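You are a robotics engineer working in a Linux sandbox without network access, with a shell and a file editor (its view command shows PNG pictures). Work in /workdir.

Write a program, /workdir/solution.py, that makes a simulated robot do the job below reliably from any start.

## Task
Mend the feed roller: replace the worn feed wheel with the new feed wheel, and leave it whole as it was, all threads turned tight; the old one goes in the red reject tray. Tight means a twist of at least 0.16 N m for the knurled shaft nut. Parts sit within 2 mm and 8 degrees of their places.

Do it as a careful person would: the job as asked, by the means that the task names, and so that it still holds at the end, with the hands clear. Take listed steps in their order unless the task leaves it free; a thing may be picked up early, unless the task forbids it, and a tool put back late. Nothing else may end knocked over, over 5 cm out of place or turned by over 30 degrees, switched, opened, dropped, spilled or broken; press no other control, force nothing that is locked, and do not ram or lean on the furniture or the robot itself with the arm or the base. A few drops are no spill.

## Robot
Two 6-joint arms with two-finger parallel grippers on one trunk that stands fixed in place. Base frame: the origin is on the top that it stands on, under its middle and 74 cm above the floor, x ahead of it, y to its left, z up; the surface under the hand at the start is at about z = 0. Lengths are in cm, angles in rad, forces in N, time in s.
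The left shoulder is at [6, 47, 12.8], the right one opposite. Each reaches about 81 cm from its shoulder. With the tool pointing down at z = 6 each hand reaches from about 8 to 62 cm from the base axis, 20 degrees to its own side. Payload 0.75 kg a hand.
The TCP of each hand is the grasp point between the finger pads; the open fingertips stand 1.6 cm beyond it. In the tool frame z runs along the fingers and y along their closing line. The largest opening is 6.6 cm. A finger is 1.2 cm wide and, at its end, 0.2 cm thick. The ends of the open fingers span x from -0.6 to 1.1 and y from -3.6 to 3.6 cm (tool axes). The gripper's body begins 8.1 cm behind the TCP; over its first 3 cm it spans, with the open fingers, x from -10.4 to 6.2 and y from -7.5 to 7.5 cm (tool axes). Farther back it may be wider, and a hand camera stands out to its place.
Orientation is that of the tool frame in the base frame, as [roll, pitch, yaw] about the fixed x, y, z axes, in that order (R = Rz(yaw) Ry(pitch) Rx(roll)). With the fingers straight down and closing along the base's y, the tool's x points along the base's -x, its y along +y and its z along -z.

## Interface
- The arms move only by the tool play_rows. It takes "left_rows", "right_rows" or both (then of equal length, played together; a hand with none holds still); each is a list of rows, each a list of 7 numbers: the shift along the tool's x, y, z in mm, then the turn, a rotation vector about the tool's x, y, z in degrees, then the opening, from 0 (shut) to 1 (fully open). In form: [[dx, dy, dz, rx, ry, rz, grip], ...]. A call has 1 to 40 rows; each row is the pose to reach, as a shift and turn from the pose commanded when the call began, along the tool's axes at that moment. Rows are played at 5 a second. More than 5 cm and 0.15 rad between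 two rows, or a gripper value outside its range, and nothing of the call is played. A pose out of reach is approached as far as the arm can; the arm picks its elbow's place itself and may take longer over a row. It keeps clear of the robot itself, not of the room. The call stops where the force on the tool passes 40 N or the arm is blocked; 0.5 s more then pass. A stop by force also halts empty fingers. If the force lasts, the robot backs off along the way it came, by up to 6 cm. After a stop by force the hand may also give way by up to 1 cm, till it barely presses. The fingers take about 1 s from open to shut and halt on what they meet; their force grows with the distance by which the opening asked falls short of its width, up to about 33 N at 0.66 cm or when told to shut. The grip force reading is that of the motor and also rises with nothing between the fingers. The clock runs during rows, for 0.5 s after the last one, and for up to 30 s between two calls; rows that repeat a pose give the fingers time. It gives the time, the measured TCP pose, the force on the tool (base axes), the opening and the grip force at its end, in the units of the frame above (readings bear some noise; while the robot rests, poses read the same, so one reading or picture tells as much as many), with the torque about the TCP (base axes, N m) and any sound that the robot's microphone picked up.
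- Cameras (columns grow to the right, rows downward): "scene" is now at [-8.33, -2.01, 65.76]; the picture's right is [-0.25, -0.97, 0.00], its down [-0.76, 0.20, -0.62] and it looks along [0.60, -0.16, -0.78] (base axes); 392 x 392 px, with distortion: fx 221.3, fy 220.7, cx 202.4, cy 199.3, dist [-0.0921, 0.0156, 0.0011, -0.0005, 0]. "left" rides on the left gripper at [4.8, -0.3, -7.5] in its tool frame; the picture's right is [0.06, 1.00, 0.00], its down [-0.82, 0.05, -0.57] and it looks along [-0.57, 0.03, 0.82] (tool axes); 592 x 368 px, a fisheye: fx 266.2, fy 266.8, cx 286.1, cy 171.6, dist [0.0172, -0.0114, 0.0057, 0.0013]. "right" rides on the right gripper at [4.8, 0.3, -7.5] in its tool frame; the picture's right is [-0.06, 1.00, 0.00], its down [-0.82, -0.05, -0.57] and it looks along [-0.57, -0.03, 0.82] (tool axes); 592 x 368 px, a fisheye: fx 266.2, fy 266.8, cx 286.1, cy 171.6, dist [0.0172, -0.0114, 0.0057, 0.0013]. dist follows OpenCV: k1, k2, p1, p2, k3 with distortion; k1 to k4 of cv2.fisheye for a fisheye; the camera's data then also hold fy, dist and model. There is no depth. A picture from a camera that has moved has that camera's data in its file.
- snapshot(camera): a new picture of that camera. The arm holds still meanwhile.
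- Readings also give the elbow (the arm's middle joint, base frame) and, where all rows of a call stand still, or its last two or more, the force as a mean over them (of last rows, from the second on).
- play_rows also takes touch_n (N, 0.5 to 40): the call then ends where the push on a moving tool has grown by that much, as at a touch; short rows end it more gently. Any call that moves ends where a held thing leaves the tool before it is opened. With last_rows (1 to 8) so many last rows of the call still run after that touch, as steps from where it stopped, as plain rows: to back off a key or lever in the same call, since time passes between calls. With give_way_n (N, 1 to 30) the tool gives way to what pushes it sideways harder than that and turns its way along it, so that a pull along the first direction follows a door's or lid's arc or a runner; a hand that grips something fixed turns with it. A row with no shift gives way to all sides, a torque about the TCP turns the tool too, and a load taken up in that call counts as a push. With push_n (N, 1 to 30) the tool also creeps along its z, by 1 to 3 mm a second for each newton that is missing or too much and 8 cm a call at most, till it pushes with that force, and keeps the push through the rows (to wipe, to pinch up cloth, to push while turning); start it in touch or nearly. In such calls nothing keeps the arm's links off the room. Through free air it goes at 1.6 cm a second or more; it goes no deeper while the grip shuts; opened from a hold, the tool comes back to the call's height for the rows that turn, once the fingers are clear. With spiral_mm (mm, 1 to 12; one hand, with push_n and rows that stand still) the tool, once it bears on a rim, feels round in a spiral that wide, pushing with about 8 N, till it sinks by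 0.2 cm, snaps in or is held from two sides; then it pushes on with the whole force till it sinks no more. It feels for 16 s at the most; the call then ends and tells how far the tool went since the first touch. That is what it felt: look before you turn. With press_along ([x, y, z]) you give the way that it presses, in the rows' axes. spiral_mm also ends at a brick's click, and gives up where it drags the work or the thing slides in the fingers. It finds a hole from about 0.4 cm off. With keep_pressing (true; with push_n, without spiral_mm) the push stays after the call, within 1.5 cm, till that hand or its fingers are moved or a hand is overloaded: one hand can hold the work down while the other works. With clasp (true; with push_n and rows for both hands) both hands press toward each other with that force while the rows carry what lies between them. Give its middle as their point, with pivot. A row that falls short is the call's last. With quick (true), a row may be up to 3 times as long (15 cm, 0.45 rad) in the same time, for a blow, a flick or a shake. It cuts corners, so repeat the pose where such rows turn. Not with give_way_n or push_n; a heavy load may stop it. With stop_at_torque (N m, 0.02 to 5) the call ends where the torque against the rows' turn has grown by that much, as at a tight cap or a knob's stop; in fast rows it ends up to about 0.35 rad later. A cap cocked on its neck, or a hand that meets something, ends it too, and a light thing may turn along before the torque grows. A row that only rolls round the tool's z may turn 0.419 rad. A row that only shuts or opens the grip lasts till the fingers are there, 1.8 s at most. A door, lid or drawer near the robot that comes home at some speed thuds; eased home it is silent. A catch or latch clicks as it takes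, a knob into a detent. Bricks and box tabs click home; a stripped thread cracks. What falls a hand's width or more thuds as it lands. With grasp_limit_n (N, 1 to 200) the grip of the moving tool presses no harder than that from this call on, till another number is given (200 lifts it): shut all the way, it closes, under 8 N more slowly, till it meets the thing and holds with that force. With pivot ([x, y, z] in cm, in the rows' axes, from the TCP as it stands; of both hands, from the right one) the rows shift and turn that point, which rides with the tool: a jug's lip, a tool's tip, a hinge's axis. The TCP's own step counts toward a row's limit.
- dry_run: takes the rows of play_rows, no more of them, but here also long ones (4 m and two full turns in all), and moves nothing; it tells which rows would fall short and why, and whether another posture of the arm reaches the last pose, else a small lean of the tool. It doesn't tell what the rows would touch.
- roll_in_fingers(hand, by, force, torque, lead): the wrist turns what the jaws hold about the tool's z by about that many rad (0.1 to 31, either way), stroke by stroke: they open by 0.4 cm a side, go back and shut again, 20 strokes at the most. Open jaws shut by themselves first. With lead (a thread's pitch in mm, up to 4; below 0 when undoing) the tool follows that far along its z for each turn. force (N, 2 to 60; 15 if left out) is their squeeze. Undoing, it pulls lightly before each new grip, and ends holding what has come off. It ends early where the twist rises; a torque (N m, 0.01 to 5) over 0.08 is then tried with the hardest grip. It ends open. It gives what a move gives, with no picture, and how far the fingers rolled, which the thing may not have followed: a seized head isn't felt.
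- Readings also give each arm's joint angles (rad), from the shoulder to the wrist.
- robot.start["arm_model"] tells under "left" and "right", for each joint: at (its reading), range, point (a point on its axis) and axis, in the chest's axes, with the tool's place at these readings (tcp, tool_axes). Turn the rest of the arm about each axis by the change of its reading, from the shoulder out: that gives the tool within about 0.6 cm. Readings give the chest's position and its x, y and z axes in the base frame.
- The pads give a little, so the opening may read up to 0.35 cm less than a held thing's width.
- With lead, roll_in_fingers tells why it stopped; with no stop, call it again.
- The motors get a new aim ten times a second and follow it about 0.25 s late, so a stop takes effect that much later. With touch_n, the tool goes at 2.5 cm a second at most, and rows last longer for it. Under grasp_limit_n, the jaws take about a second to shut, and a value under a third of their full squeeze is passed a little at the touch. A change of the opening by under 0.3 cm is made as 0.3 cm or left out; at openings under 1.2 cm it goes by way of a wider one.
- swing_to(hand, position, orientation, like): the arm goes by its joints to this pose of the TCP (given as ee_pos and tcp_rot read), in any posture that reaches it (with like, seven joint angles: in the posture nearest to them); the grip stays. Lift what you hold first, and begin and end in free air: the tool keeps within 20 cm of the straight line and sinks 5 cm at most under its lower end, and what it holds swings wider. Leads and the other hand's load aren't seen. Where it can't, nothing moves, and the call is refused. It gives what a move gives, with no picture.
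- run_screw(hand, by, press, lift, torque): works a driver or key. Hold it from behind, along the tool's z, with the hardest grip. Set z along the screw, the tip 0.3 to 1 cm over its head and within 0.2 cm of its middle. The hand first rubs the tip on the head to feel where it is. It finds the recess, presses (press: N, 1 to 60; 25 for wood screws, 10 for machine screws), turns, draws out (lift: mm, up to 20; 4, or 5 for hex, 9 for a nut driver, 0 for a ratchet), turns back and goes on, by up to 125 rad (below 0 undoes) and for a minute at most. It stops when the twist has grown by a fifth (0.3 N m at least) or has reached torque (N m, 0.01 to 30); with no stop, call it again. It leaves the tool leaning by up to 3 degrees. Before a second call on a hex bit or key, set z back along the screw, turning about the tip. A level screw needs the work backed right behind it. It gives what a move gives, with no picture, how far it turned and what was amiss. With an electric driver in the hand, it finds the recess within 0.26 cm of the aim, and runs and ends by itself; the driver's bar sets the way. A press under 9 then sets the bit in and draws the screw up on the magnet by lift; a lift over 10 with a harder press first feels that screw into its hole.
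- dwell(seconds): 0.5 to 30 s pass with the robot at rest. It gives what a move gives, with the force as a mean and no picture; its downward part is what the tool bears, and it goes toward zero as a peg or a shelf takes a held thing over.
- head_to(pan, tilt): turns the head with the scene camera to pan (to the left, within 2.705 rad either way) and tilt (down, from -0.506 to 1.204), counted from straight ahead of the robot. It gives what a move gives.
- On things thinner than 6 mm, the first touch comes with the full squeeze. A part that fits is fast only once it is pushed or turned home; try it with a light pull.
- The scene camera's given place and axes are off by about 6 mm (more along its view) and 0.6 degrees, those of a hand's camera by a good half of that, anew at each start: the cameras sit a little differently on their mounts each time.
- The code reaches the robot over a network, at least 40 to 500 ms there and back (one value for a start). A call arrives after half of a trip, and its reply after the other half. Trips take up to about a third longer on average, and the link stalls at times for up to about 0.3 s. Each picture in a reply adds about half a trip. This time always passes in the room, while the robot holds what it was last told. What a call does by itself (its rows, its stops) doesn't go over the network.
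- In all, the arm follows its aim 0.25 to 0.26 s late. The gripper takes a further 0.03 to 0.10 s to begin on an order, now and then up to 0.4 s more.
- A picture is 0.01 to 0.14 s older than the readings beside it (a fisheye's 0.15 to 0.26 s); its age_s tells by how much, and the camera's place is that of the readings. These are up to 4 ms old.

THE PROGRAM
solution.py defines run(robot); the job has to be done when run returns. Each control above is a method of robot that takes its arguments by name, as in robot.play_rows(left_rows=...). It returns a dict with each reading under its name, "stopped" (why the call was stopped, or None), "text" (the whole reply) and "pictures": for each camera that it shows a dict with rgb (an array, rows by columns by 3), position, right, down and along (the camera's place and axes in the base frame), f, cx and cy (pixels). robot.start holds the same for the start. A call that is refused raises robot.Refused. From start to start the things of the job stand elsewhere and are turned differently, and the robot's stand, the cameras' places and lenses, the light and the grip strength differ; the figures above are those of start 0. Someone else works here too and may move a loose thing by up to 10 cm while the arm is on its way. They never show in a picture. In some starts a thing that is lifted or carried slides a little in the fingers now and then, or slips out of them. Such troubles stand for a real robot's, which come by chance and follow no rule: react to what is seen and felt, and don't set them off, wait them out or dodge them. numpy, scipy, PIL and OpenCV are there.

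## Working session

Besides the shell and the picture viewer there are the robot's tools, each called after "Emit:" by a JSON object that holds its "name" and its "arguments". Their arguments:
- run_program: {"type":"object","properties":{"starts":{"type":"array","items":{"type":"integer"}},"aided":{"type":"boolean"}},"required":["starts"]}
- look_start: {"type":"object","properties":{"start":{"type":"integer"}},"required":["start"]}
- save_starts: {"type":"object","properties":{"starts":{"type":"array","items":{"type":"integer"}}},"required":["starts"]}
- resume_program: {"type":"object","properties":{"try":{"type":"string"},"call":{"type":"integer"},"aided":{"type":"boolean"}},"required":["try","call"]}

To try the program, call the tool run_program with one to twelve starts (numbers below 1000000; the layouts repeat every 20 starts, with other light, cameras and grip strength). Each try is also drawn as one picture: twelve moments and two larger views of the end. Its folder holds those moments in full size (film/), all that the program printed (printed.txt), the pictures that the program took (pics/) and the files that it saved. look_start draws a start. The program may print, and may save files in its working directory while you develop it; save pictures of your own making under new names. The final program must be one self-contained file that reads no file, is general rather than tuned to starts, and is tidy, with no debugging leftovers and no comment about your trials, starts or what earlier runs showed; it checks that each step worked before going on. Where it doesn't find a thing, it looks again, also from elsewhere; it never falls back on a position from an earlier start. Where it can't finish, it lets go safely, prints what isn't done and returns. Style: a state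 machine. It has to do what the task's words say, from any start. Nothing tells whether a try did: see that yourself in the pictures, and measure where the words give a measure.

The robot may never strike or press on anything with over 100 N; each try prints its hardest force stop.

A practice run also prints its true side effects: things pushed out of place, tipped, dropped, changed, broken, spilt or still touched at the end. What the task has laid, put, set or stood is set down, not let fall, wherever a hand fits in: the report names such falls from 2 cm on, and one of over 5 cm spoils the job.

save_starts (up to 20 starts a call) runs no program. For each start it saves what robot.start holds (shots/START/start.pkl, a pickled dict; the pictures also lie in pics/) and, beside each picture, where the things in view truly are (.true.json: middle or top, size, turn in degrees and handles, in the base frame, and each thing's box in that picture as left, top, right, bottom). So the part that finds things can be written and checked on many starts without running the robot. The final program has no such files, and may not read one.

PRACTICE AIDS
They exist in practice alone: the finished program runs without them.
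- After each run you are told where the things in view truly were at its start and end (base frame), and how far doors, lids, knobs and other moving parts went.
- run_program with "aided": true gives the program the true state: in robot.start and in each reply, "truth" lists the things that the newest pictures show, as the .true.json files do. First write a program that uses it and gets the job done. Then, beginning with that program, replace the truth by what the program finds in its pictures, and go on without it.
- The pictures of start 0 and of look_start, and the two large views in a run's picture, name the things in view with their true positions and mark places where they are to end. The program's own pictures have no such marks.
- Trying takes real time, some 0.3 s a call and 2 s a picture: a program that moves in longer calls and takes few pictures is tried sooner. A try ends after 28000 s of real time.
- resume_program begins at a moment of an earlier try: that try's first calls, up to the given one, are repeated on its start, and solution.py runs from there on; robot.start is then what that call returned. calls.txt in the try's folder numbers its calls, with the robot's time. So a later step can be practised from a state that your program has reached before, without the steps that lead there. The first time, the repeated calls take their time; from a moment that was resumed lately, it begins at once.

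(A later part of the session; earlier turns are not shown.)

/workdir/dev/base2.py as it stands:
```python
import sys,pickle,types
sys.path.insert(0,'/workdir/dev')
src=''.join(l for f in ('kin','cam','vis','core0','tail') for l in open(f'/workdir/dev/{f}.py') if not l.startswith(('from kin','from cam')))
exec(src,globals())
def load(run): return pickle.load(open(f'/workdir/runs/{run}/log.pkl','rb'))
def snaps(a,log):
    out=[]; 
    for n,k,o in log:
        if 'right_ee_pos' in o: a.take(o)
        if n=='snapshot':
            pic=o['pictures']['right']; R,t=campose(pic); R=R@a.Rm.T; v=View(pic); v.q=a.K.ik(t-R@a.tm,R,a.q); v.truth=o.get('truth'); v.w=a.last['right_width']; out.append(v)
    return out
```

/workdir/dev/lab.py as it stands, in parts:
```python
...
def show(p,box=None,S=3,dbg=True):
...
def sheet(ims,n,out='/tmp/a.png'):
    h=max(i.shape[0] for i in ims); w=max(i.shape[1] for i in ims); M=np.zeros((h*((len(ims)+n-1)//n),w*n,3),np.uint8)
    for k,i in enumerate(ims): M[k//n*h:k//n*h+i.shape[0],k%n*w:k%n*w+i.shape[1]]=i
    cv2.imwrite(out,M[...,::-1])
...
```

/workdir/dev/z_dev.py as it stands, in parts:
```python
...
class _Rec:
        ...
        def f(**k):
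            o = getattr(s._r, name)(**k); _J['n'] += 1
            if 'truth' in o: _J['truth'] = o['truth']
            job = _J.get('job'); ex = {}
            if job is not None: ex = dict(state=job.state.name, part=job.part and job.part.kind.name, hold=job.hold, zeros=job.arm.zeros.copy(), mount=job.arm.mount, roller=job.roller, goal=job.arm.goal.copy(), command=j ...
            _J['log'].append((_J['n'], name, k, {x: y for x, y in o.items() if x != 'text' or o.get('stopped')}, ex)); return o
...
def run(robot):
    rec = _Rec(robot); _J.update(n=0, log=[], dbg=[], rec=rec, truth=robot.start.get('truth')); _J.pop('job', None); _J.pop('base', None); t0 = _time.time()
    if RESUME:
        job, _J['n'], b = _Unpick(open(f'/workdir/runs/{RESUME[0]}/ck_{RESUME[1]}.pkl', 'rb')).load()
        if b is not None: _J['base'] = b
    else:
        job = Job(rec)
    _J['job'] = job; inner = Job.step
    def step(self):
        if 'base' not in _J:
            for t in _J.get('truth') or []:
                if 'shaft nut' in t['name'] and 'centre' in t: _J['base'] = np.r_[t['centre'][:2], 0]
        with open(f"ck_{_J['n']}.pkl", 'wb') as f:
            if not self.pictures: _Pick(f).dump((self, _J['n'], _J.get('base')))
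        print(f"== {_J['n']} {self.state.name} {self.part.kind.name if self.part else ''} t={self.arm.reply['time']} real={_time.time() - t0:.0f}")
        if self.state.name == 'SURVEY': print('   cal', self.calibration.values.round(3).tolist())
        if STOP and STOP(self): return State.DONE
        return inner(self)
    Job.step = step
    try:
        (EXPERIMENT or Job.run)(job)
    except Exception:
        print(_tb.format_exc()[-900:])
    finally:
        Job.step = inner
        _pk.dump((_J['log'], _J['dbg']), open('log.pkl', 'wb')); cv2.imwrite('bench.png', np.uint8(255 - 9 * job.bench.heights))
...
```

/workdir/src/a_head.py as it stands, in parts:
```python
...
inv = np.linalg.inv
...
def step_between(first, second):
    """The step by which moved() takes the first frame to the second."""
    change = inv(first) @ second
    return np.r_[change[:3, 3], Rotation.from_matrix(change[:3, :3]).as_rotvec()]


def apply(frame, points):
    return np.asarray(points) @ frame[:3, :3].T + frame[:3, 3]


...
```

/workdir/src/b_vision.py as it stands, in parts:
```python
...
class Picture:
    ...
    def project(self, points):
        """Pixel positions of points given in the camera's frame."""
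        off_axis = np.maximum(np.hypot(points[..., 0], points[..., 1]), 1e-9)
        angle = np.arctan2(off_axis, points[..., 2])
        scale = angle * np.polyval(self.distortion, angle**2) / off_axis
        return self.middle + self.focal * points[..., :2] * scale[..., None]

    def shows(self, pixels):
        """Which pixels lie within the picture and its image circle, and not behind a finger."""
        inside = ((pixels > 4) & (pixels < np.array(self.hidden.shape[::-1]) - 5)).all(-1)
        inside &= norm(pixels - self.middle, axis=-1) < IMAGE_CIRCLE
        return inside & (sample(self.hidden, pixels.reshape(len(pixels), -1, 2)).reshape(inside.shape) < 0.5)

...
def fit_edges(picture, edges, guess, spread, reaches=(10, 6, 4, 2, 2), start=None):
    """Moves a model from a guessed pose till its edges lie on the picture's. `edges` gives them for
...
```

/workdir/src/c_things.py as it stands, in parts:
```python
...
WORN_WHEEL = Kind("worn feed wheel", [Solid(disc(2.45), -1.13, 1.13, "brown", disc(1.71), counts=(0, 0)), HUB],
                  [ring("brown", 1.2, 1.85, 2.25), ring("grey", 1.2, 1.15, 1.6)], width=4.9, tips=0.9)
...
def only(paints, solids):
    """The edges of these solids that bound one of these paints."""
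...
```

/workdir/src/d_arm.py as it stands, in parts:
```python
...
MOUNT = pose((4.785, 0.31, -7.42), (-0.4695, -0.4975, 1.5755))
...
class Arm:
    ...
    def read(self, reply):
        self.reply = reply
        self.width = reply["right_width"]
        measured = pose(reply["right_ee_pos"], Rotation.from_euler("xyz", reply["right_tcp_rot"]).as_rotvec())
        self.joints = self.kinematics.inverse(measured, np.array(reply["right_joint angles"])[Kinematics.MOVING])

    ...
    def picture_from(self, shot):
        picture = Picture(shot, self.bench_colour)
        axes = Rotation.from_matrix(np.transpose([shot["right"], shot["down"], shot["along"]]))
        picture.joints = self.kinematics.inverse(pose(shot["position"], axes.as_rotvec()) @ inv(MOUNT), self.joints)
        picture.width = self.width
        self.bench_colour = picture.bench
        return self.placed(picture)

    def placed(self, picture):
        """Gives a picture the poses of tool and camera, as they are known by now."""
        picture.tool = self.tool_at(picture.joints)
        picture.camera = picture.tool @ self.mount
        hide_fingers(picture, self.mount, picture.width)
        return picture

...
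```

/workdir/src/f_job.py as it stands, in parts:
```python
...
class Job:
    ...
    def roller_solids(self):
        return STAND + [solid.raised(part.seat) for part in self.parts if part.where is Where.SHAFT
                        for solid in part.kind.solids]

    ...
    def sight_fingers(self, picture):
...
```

View /workdir/runs/015_start0/film.png

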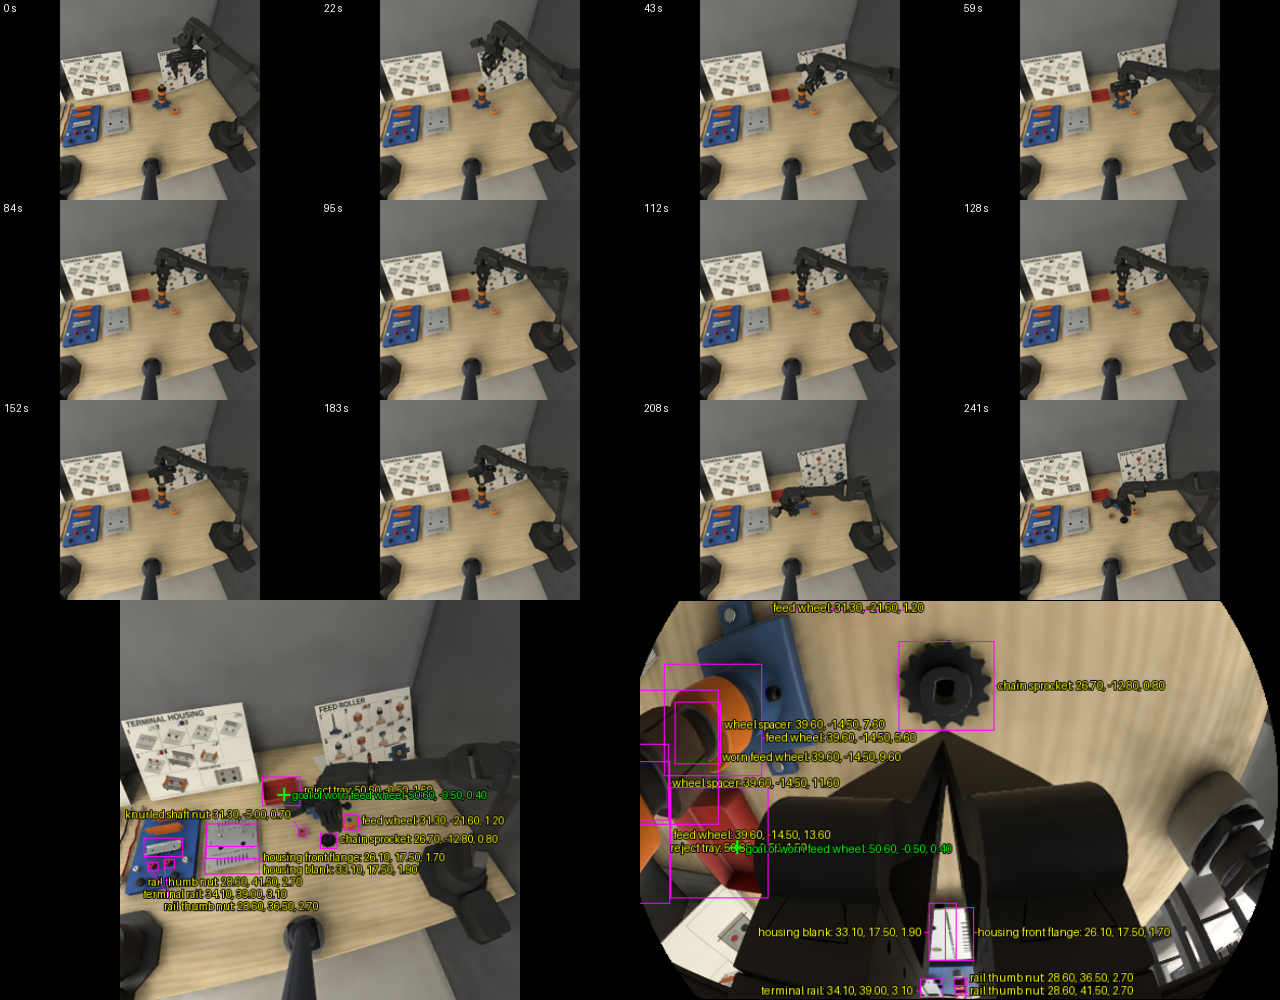

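```bash
cd /workdir; cat >> dev/lab.py <<'E'
def dev(*a): pass
class _R: pass
def start_of(s):
    r=_R(); r.start=pickle.load(open(f'/workdir/shots/{s%20}/start.pkl','rb')); return r
def pictures(run,want=lambda n,ex:True):
    L,D=pickle.load(open(f'/workdir/runs/{run}/log.pkl','rb')); r=start_of(int(run.split('start')[1])); job=Job(r); arm=job.arm; out=[]
    if L[0][1]=='start': r.start=L[0][3]; job=Job(r); arm=job.arm
    for n,name,k,o,ex in L:
        if name=='snapshot' and want(n,ex):
            arm.zeros,arm.mount,arm.width,arm.joints=ex['zeros'],ex['mount'],ex['width'],ex['joints']; p=arm.picture_from(o['pictures']['right']); p.n=n; p.ex=ex; p.truth=o.get('truth'); out.append(p)
    return job,out
E
sed -i "s/^    _J\['job'\] = job; inner = Job.step/    _J['job'] = job; inner = Job.step\n    if not RESUME: _J['log'].append((0, 'start', {}, robot.start, {}))/" dev/z_dev.py
cat > /tmp/t.py <<'E'
exec(open('/workdir/dev/lab.py').read())
job,P=pictures('015_start0'); ex=P[-1].ex; arm=job.arm; cal=job.calibration; cal.origin=ex['roller']; cal.values[:6]=ex['zeros']; cal.values[6:12]=step_between(MOUNT,ex['mount'])
job.stack[2].kind=WORN_WHEEL
for p in P[:4]: job.sight_fingers(arm.placed(p))
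arm.zeros,arm.mount=ex['zeros'],ex['mount']
ims=[]
for p in P[4:11]:
    arm.placed(p); guess=inv(p.camera)@ex['roller']; sp=np.array([1,1,1,.03,.03,.04])
    f0=fit_edges(p,only(("blue","orange"),job.roller_solids()),guess,sp,(6,3,2,2)); f=fit_edges(p,only(("blue","orange","any"),job.roller_solids()),guess,sp,(2,2),f0.pose)
    print(p.n,f.count,round(f.support,2),'base',step_between(guess,f0.pose)[:3],'tip',apply(inv(guess)@f0.pose,(0,0,18))-(0,0,18),'| with nut',step_between(guess,f.pose)[:3],apply(inv(guess)@f.pose,(0,0,18))-(0,0,18),'sd',np.sqrt(np.diag(inv(f.information)))*[1,1,1,18,18,18])
    if p.n in(15,28,34): ims.append(show(p,(200,20,380,330),3))
sheet(ims,3)
E
python3 /tmp/t.py
```

```text
15 112 0.85 base [ 0.058 -0.043  0.095] tip [ 0.037 -0.05   0.095] | with nut [ 0.057 -0.026  0.107] [ 0.047 -0.068  0.107] sd [0.029 0.063 0.101 0.102 0.038 0.15 ]
18 121 0.73 base [-0.029 -0.009 -0.042] tip [ 0.014  0.035 -0.042] | with nut [-0.059  0.004  0.014] [-0.01  -0.057  0.014] sd [0.035 0.034 0.041 0.055 0.061 0.158]
21 99 0.73 base [ 0.02  -0.034 -0.066] tip [ 0.079 -0.035 -0.066] | with nut [ 0.003 -0.02   0.193] [-0.061 -0.071  0.193] sd [0.035 0.057 0.12  0.07  0.049 0.147]
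24 127 0.77 base [-0.034 -0.014  0.031] tip [-0.009  0.048  0.03 ] | with nut [-0.029 -0.026  0.053] [-0.036  0.092  0.052] sd [0.031 0.04  0.072 0.054 0.044 0.137]
28 158 0.77 base [ 0.027  0.001 -0.052] tip [ 0.029  0.014 -0.052] | with nut [ 0.02   0.008 -0.028] [-0.01  -0.002 -0.028] sd [0.023 0.028 0.031 0.036 0.049 0.092]
31 102 0.75 base [ 0.027  0.003 -0.046] tip [-0.035  0.025 -0.046] | with nut [-0.029  0.019  0.12 ] [-0.12   0.018  0.119] sd [0.043 0.049 0.083 0.053 0.058 0.158]
34 105 0.73 base [-0.026 -0.001  0.108] tip [ 0.023 -0.035  0.108] | with nut [-0.025  0.013  0.144] [-0.057 -0.028  0.144] sd [0.027 0.047 0.076 0.048 0.04  0.111]
```

View /tmp/a.png

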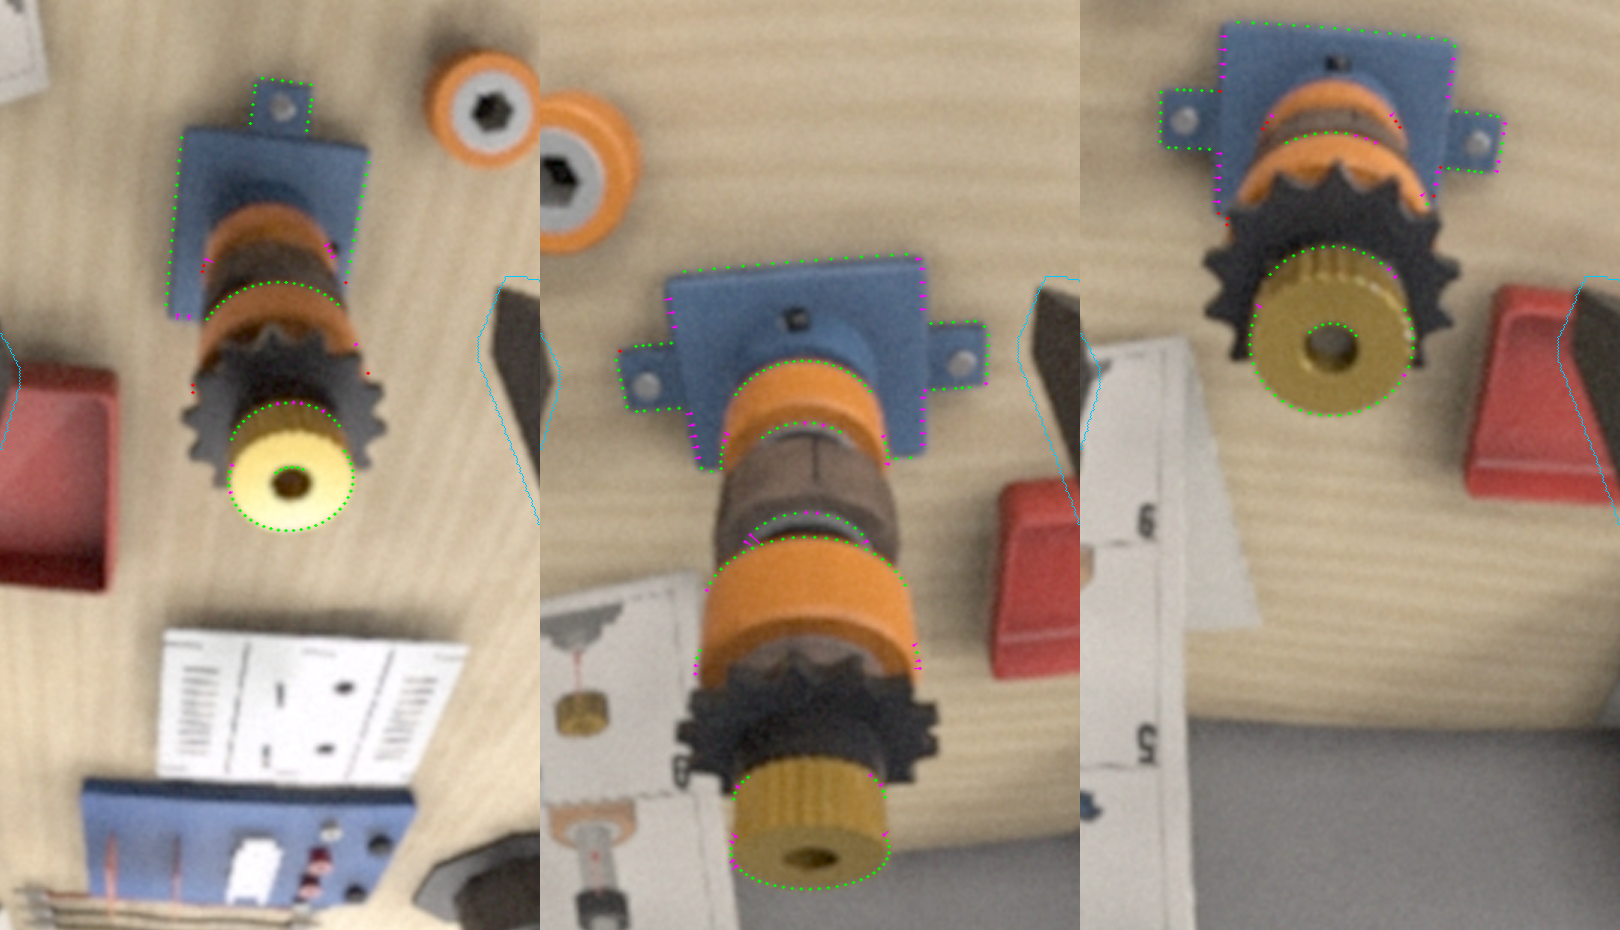

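```bash
cd /workdir; cat > /tmp/t.py <<'E'
exec(open('/workdir/dev/lab.py').read())
job,P=pictures('015_start0'); ex=P[-1].ex; arm=job.arm
arm.zeros,arm.mount=ex['zeros'],ex['mount']; job.stack[2].kind=WORN_WHEEL
p=arm.placed(P[8]); guess=inv(p.camera)@ex['roller']; E=only(("blue","orange"),job.roller_solids())
f=fit_edges(p,E,guess,[1,1,1,.03,.03,.04],(6,3,2,2)); pts,nr,pa=E(inv(f.pose)[:3,3]); sh=p.shows(p.project(apply(f.pose,pts)))
px,n,d,fo,cl=p.debug
for a,b,c,e in list(zip(pts[sh],nr[sh],d,fo))[::3]: print(a,b,round(c,2),e)
E
python3 /tmp/t.py
```

```text
[3.901 3.24  1.139] [ 0.807 -0.     0.591] -0.26 True
[2.857 4.234 1.07 ] [-0.     0.991  0.134] 1.45 True
[1.295 4.234 1.07 ] [0.    0.991 0.134] 1.57 True
[-3.25   4.234  1.07 ] [0.    0.991 0.134] 1.61 True
[-2.857 -4.232  1.081] [-0.    -0.979  0.205] 2.12 True
[ 1.754 -4.232  1.081] [-0.    -0.979  0.205] 1.76 True
[ 3.25  -4.232  1.081] [-0.    -0.979  0.205] 1.65 True
[-3.747  4.234  0.169] [-0.     0.992  0.128] 1.46 True
[-3.92   2.855  0.095] [-0.931 -0.    -0.366] 0.13 True
[-3.92   1.277  0.095] [-0.931  0.    -0.366] 0.19 True
[-3.92  -0.24   0.095] [-0.931 -0.    -0.366] -0.18 True
[-3.92  -1.75   0.095] [-0.931 -0.    -0.366] 0.2 True
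[-3.92  -3.24   0.095] [-0.931  0.    -0.366] -0.11 True
[1.168 4.713 0.776] [ 0.854 -0.     0.521] 0.16 True
[1.168 5.775 0.776] [ 0.854 -0.     0.521] 0.36 True
[0.643 6.679 0.761] [0.    0.974 0.225] -0.38 True
[-0.526  6.679  0.761] [0.    0.974 0.225] -0.3 True
[-0.643 -6.678  0.765] [-0.    -0.957  0.291] -0.1 True
[ 0.526 -6.678  0.765] [-0.    -0.957  0.291] 0.16 True
[ 1.168 -6.045  0.776] [ 0.854 -0.     0.521] 0.44 True
[ 1.168 -4.713  0.776] [ 0.854 -0.     0.521] 0.15 True
[-1.17   6.045  0.028] [-0.894  0.    -0.447] -0.08 True
[-1.17   4.713  0.028] [-0.894 -0.    -0.447] 0.07 True
[-1.17  -5.528  0.028] [-0.894 -0.    -0.447] -0.37 True
[-1.058 -6.678  0.063] [-0.066 -0.966  0.251] 0.2 False
[-0.348  2.476  6.526] [-0.139  0.99  -0.019] 0.54 True
[-1.285 -2.139  6.489] [-0.504 -0.839 -0.204] 1.57 True
[-0.626 -2.42   6.529] [-0.25  -0.968 -0.007] 0.1 True
[-1.266  2.149  4.621] [-0.492  0.835 -0.247] -0.02 True
[-1.833  1.679  4.596] [-0.685  0.628 -0.37 ] 0.04 True
[-2.238  1.067  4.581] [-0.808  0.386 -0.445] 0.02 True
[-2.449  0.366  4.575] [-0.87   0.13  -0.477] 0.1 True
[-2.453 -0.345  4.576] [-0.875 -0.123 -0.469] 0.24 True
[-2.249 -1.049  4.586] [-0.822 -0.384 -0.42 ] 0.13 True
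[-1.85  -1.666  4.605] [-0.703 -0.633 -0.326] 0.04 True
[-0.109  2.497 14.548] [-0.043  0.995  0.088] -2.32 True
[-0.832  2.35  14.477] [-0.322  0.908 -0.267] 1.25 True
[-0.626 -2.42  14.528] [-0.25  -0.968 -0.012] -0.81 True
[-1.052  2.257 12.609] [-0.402  0.863 -0.306] -0.19 True
[-1.655  1.838 12.571] [-0.581  0.645 -0.496] 0.12 True
[-2.108  1.267 12.55 ] [-0.684  0.411 -0.602] -0.28 True
[-2.374  0.614 12.54 ] [-0.736  0.19  -0.649] 0.12 True
[-2.449 -0.107 12.539] [-0.755 -0.033 -0.655] 0.07 True
[-2.316 -0.82  12.546] [-0.741 -0.262 -0.618] -0.23 True
[-1.985 -1.469 12.564] [-0.683 -0.505 -0.528] 0.13 True
[-1.496 -1.985 12.597] [-0.56  -0.743 -0.366] 0.95 True
```

```bash
cd /workdir; ls; wc -l src/*.py dev/*.py; cat src/a_head.py src/b_vision.py
```

```text
dev
pics
runs
shots
solution.py
src
start0
    69 src/a_head.py
   200 src/b_vision.py
   218 src/c_things.py
   294 src/d_arm.py
   490 src/f_job.py
    45 dev/ba1.py
    24 dev/base.py
    12 dev/base2.py
    27 dev/cam.py
   103 dev/core0.py
    14 dev/e1.py
    15 dev/e2.py
    21 dev/e3.py
    14 dev/e4.py
    15 dev/e5.py
    11 dev/e6.py
    17 dev/e7.py
    32 dev/e8.py
    21 dev/e9.py
    48 dev/kfit.py
    32 dev/kin.py
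    38 dev/lab.py
     6 dev/lg.py
    16 dev/mont.py
     4 dev/tail.py
   126 dev/vis.py
    75 dev/z_dev.py
  1987 total
"""Mends the feed roller: takes the stack off its shaft down to the worn wheel, lays that wheel in
the reject tray, and builds the stack up again with the new wheel. Lengths are in cm, angles in rad.
"""
import copy
import math
from dataclasses import dataclass
from enum import Enum, auto

import cv2
import numpy as np
from scipy import ndimage
from scipy.optimize import least_squares
from scipy.spatial.transform import Rotation

# ---------------------------------------------------------------- poses, as 4 x 4 matrices

UP = np.array([0.0, 0.0, 1.0])
inv = np.linalg.inv
norm = np.linalg.norm
rad = math.radians


def unit(v):
    return v / np.maximum(norm(v, axis=-1, keepdims=True), 1e-12)


def wrap(angle, period=2 * math.pi):
    return (angle + period / 2) % period - period / 2


def pose(shift=(0, 0, 0), turn=(0, 0, 0)):
    """The pose with this origin and rotation vector."""
    result = np.eye(4)
    result[:3, :3] = cv2.Rodrigues(np.array(turn, float))[0]
    result[:3, 3] = shift
    return result


def upright(x, y, z, yaw=0.0):
    return pose((x, y, z), (0, 0, yaw))


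def shifted(frame, by):
    return pose(by) @ frame


def moved(frame, step):
    """The frame after a shift and a turn (six numbers) along its own axes."""
    return frame @ pose(step[:3], step[3:])


def step_between(first, second):
    """The step by which moved() takes the first frame to the second."""
    change = inv(first) @ second
    return np.r_[change[:3, 3], Rotation.from_matrix(change[:3, :3]).as_rotvec()]


def apply(frame, points):
    return np.asarray(points) @ frame[:3, :3].T + frame[:3, 3]


def yaw_of(frame):
    return math.atan2(frame[1, 0] - frame[0, 1], frame[0, 0] + frame[1, 1])


def tilt_of(frame):
    return math.acos(min(1.0, frame[2, 2]))


# ---------------------------------------------------------------- pictures


def soft(value, width):
    return 0.5 + 0.5 * np.tanh(value / (2 * width))


def sample(image, pixels):
    """The image's values at a 2-d array of pixel positions."""
    return cv2.remap(image, pixels.astype(np.float32), None, cv2.INTER_LINEAR, borderMode=cv2.BORDER_REPLICATE)


class Picture:
    """A picture of the hand's fisheye camera, with colours taken relative to the bench top's."""

    def __init__(self, shot, bench=None):
        self.focal = np.array([shot["f"], shot["fy"]])
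        self.middle = np.array([shot["cx"], shot["cy"]])
        self.distortion = np.r_[shot["dist"][::-1], 1.0]
        self.rgb = shot["rgb"].astype(np.float32)
        self.hidden = np.zeros(self.rgb.shape[:2], np.float32)
        log = np.log(cv2.GaussianBlur(self.rgb, (0, 0), 0.7) + 4)
        colour = np.dstack([log[..., 0] - log[..., 1], log[..., 1] - log[..., 2], log.mean(-1)])
        alike = (abs(colour - (WOOD if bench is None else bench)) < (0.13, 0.13, 0.6)).all(-1)
        self.bench = np.median(colour[alike], 0) if alike.sum() > 2000 else WOOD
        red, yellow, light = np.moveaxis(colour - self.bench, -1, 0)
        warm = red + yellow
        self.maps = {name: np.float32(image) for name, image in {
            "blue": soft(-warm - 0.58, 0.06) * soft(light + 1.9, 0.1),
            "orange": soft(red - 0.28, 0.04) * soft(yellow - 0.2, 0.06),
            "red": soft(red - 0.45, 0.06) * soft(0.2 - yellow, 0.06),
            "gold": soft(0.28 - red, 0.04) * soft(yellow - 0.22, 0.05),
            "wood": soft(0.11 - abs(red), 0.015) * soft(0.13 - abs(yellow - 0.02), 0.015) * soft(light + 0.9, 0.1),
            "black": soft(-light - 0.75, 0.1) * soft(0.06 - red, 0.03) * soft(-yellow, 0.04),
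            "grey": soft(light + 0.85, 0.1) * soft(0.05 - red, 0.03) * soft(-yellow - 0.12, 0.03),
            "brown": soft(-light - 0.4, 0.1) * soft(0.17 - np.hypot(red - 0.15, yellow + 0.05), 0.03),
            "dark": -light,
            "any": np.dstack([3 * red, 3 * yellow, 2 * light]),
        }.items()}

    def project(self, points):
        """Pixel positions of points given in the camera's frame."""
        off_axis = np.maximum(np.hypot(points[..., 0], points[..., 1]), 1e-9)
        angle = np.arctan2(off_axis, points[..., 2])
        scale = angle * np.polyval(self.distortion, angle**2) / off_axis
        return self.middle + self.focal * points[..., :2] * scale[..., None]

    def shows(self, pixels):
        """Which pixels lie within the picture and its image circle, and not behind a finger."""
        inside = ((pixels > 4) & (pixels < np.array(self.hidden.shape[::-1]) - 5)).all(-1)
        inside &= norm(pixels - self.middle, axis=-1) < IMAGE_CIRCLE
        return inside & (sample(self.hidden, pixels.reshape(len(pixels), -1, 2)).reshape(inside.shape) < 0.5)

    def edge_strength(self, paint, pixels, normals, offsets):
        """How much the paint falls off along each normal, at offsets half a pixel apart."""
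        along = np.arange(offsets[0] - 2.5, offsets[-1] + 2.6, 0.5)
        profile = sample(self.maps[paint], pixels[:, None] + along[:, None] * normals[:, None])
        mean = ndimage.uniform_filter1d(profile, 5, axis=1)
        fall = mean[:, 2:-8] - mean[:, 8:-2]
        return norm(fall, axis=-1) if fall.ndim == 3 else fall

    def find_edges(self, paints, pixels, normals, reach):
        """The distance to the paint's edge along each normal, and whether there is one."""
        offsets = np.arange(-reach, reach + 0.1, 0.5)
        strength = np.zeros((len(pixels), len(offsets)))
        for paint in set(paints):
            rows = paints == paint
            strength[rows] = self.edge_strength(paint, pixels[rows], normals[rows], offsets)
        best = (np.tanh(strength) * np.exp(-0.35 * (offsets / reach) ** 2)).argmax(1)
        distance = offsets[best]
        for _ in range(2):
            across = distance[:, None] + np.arange(-3, 3.1, 0.5)
            colours = sample(self.rgb, pixels[:, None] + across[..., None] * normals[:, None])
            inner, change = colours[:, :3].mean(1), colours[:, -3:].mean(1) - colours[:, :3].mean(1)
            share = ((colours - inner[:, None]) * change[:, None]).sum(-1) / ((change**2).sum(-1) + 1e-6)[:, None]
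            distance = distance + np.clip(0.5 * (0.5 - share[:, 2:-2]).sum(1), -1.5, 1.5)
        return distance, strength[np.arange(len(best)), best] > 0.35


WOOD = np.array([0.11, 0.27, 4.9])
IMAGE_CIRCLE = 280

# ---------------------------------------------------------------- shapes, and fitting them to pictures

ANGLES = np.arange(720) * math.pi / 360


def disc(radius):
    return np.full(len(ANGLES), float(radius))


def polygon(distances, first=0.0):
    """The radius in each direction of a polygon whose sides face evenly spaced directions."""
    facing = first + np.arange(len(distances)) * 2 * math.pi / len(distances)
    return (np.array(distances) / np.maximum(np.cos(ANGLES[:, None] - facing), 1e-6)).min(1)


def trace(radii, count):
    """Evenly spaced points and their tangents along an outline, leaving out its corners."""
    line = np.stack([radii * np.cos(ANGLES), radii * np.sin(ANGLES), 0 * radii], 1)
    ahead, behind = np.roll(line, -2, 0) - line, line - np.roll(line, 2, 0)
    length = np.cumsum(norm(ahead, axis=1))
    chosen = np.searchsorted(length, (np.arange(count) + 0.5) * length[-1] / max(count, 1))
    chosen = chosen[(unit(ahead) * unit(behind)).sum(1)[chosen] > 0.9]
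    return line[chosen], unit(ahead + behind)[chosen]


class Solid:
    """An upright piece of one paint, with an outline and perhaps a bore."""

    def __init__(self, outline, bottom, top, paint, bore=None, rounding=0.0, counts=(48, 32)):
        self.outline, self.bottom, self.top, self.paint = outline, bottom, top, paint
        self.bore = disc(0) if bore is None else bore
        points, tangents, inward, radius = [], [], [], []
        for radii, count, curve in ((outline, counts[0], rounding), (self.bore, counts[1] * (bore is not None), 0)):
            line, along = trace(radii, count)
            for height, side in ((top, UP), (bottom, -UP)):
                points.append(line + height * UP)
                tangents.append(along)
                inward.append(-curve * (np.cross(along, UP) + side))
                radius.append(np.full(len(line), curve))
        self.points, self.tangents, self.inward, self.radius = map(np.concatenate, (points, tangents, inward, radius))

    def raised(self, height):
        other = copy.copy(self)
        other.bottom, other.top, other.points = self.bottom + height, self.top + height, self.points + height * UP
        return other

    def hit(self, eye, rays):
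        """How far each ray goes from the eye till it meets the piece."""
        heights = np.linspace(self.top, self.bottom, 12)
        distance = (heights - eye[2]) / np.where(abs(rays[:, 2:]) < 1e-6, 1e-6, rays[:, 2:])
        x, y = eye[0] + distance * rays[:, :1], eye[1] + distance * rays[:, 1:2]
        direction = np.rint(np.arctan2(y, x) * 360 / math.pi).astype(int)
        radius = np.hypot(x, y)
        inside = (radius < self.outline[direction]) & (radius >= self.bore[direction]) & (distance > 0)
        return np.where(inside, distance, np.inf).min(1)


def visible_edges(solids, eye):
    """The rim points where the eye sees one paint end: places, outward normals and paints."""
    owner = np.concatenate([np.full(len(s.points), i) for i, s in enumerate(solids)])
    points, tangents, inward, radius = (np.concatenate([getattr(s, name) for s in solids])
                                        for name in ("points", "tangents", "inward", "radius"))
    paints = np.array([s.paint for s in solids] + [""])
    distance = norm(points - eye, axis=1)
    normals = unit(np.cross(tangents, points - eye))
    met, depth = [], []
    for side in (1, -1):
        rays = unit(points - eye + side * 0.006 * distance[:, None] * normals)
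        hits = np.array([s.hit(eye, rays) for s in solids])
        depth.append(hits.min(0))
        met.append(np.where(np.isfinite(depth[-1]), hits.argmin(0), -1))
    keep = ((met[0] == owner) | (met[1] == owner)) & (paints[met[0]] != paints[met[1]])
    keep &= np.minimum(*depth) > distance - 0.5
    normals = normals * np.where(met[0] == owner, -1, 1)[:, None]
    return (points + inward + radius[:, None] * normals)[keep], normals[keep], paints[owner[keep]]


@dataclass
class Fit:
    """A thing's pose in the camera's frame, how well the edges pin it down, and the share found."""
    pose: np.ndarray
    information: np.ndarray
    support: float
    count: int


def fit_edges(picture, edges, guess, spread, reaches=(10, 6, 4, 2, 2), start=None):
    """Moves a model from a guessed pose till its edges lie on the picture's. `edges` gives them for
    a place of the eye; `spread` says how far the guess may be off along the model's six axes."""
    current = guess if start is None else start
    prior = np.diag(1 / np.array(spread) ** 2)
    for reach in reaches:
        points, normals, paints = edges(inv(current)[:3, 3])
        if len(points) > 0:
            shown = picture.shows(picture.project(apply(current, points)))
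            points, normals, paints = points[shown], normals[shown], paints[shown]
        if len(points) < 12:
            return Fit(current, np.zeros((6, 6)), 0.0, 0)
        pixels = picture.project(apply(current, points))
        slopes = np.stack([picture.project(apply(current, points + 1e-4 * axis)) - pixels for axis in np.eye(3)], -1) * 1e4
        along = unit(np.einsum("nij,nj->ni", slopes, np.cross(normals, points - inv(current)[:3, 3])))
        across = np.stack([along[:, 1], -along[:, 0]], 1)
        across *= np.sign(np.einsum("ni,nij,nj->n", across, slopes, normals))[:, None]
        distance, found = picture.find_edges(paints, pixels, across, reach)
        gradient = np.einsum("ni,nij->nj", across, slopes)
        jacobian = np.c_[gradient, np.cross(points, gradient)]
        step = np.zeros(6)
        for scale in reach / np.array([2, 4, 6, 8]) + 0.25:
            weight = found / (1 + ((distance - jacobian @ step) / scale) ** 2) ** 2 / (0.5 + reach / 4) ** 2
            information = jacobian.T @ (jacobian * weight[:, None])
            step = np.linalg.solve(information + prior,
                                   jacobian.T @ (weight * distance) - prior @ step_between(guess, current))
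        current = moved(current, step)
    close = found & (abs(distance - jacobian @ step) < 0.7)
    picture.debug = (pixels, across, distance, found, close)
    return Fit(current, information, close.mean(), int(close.sum()))
```

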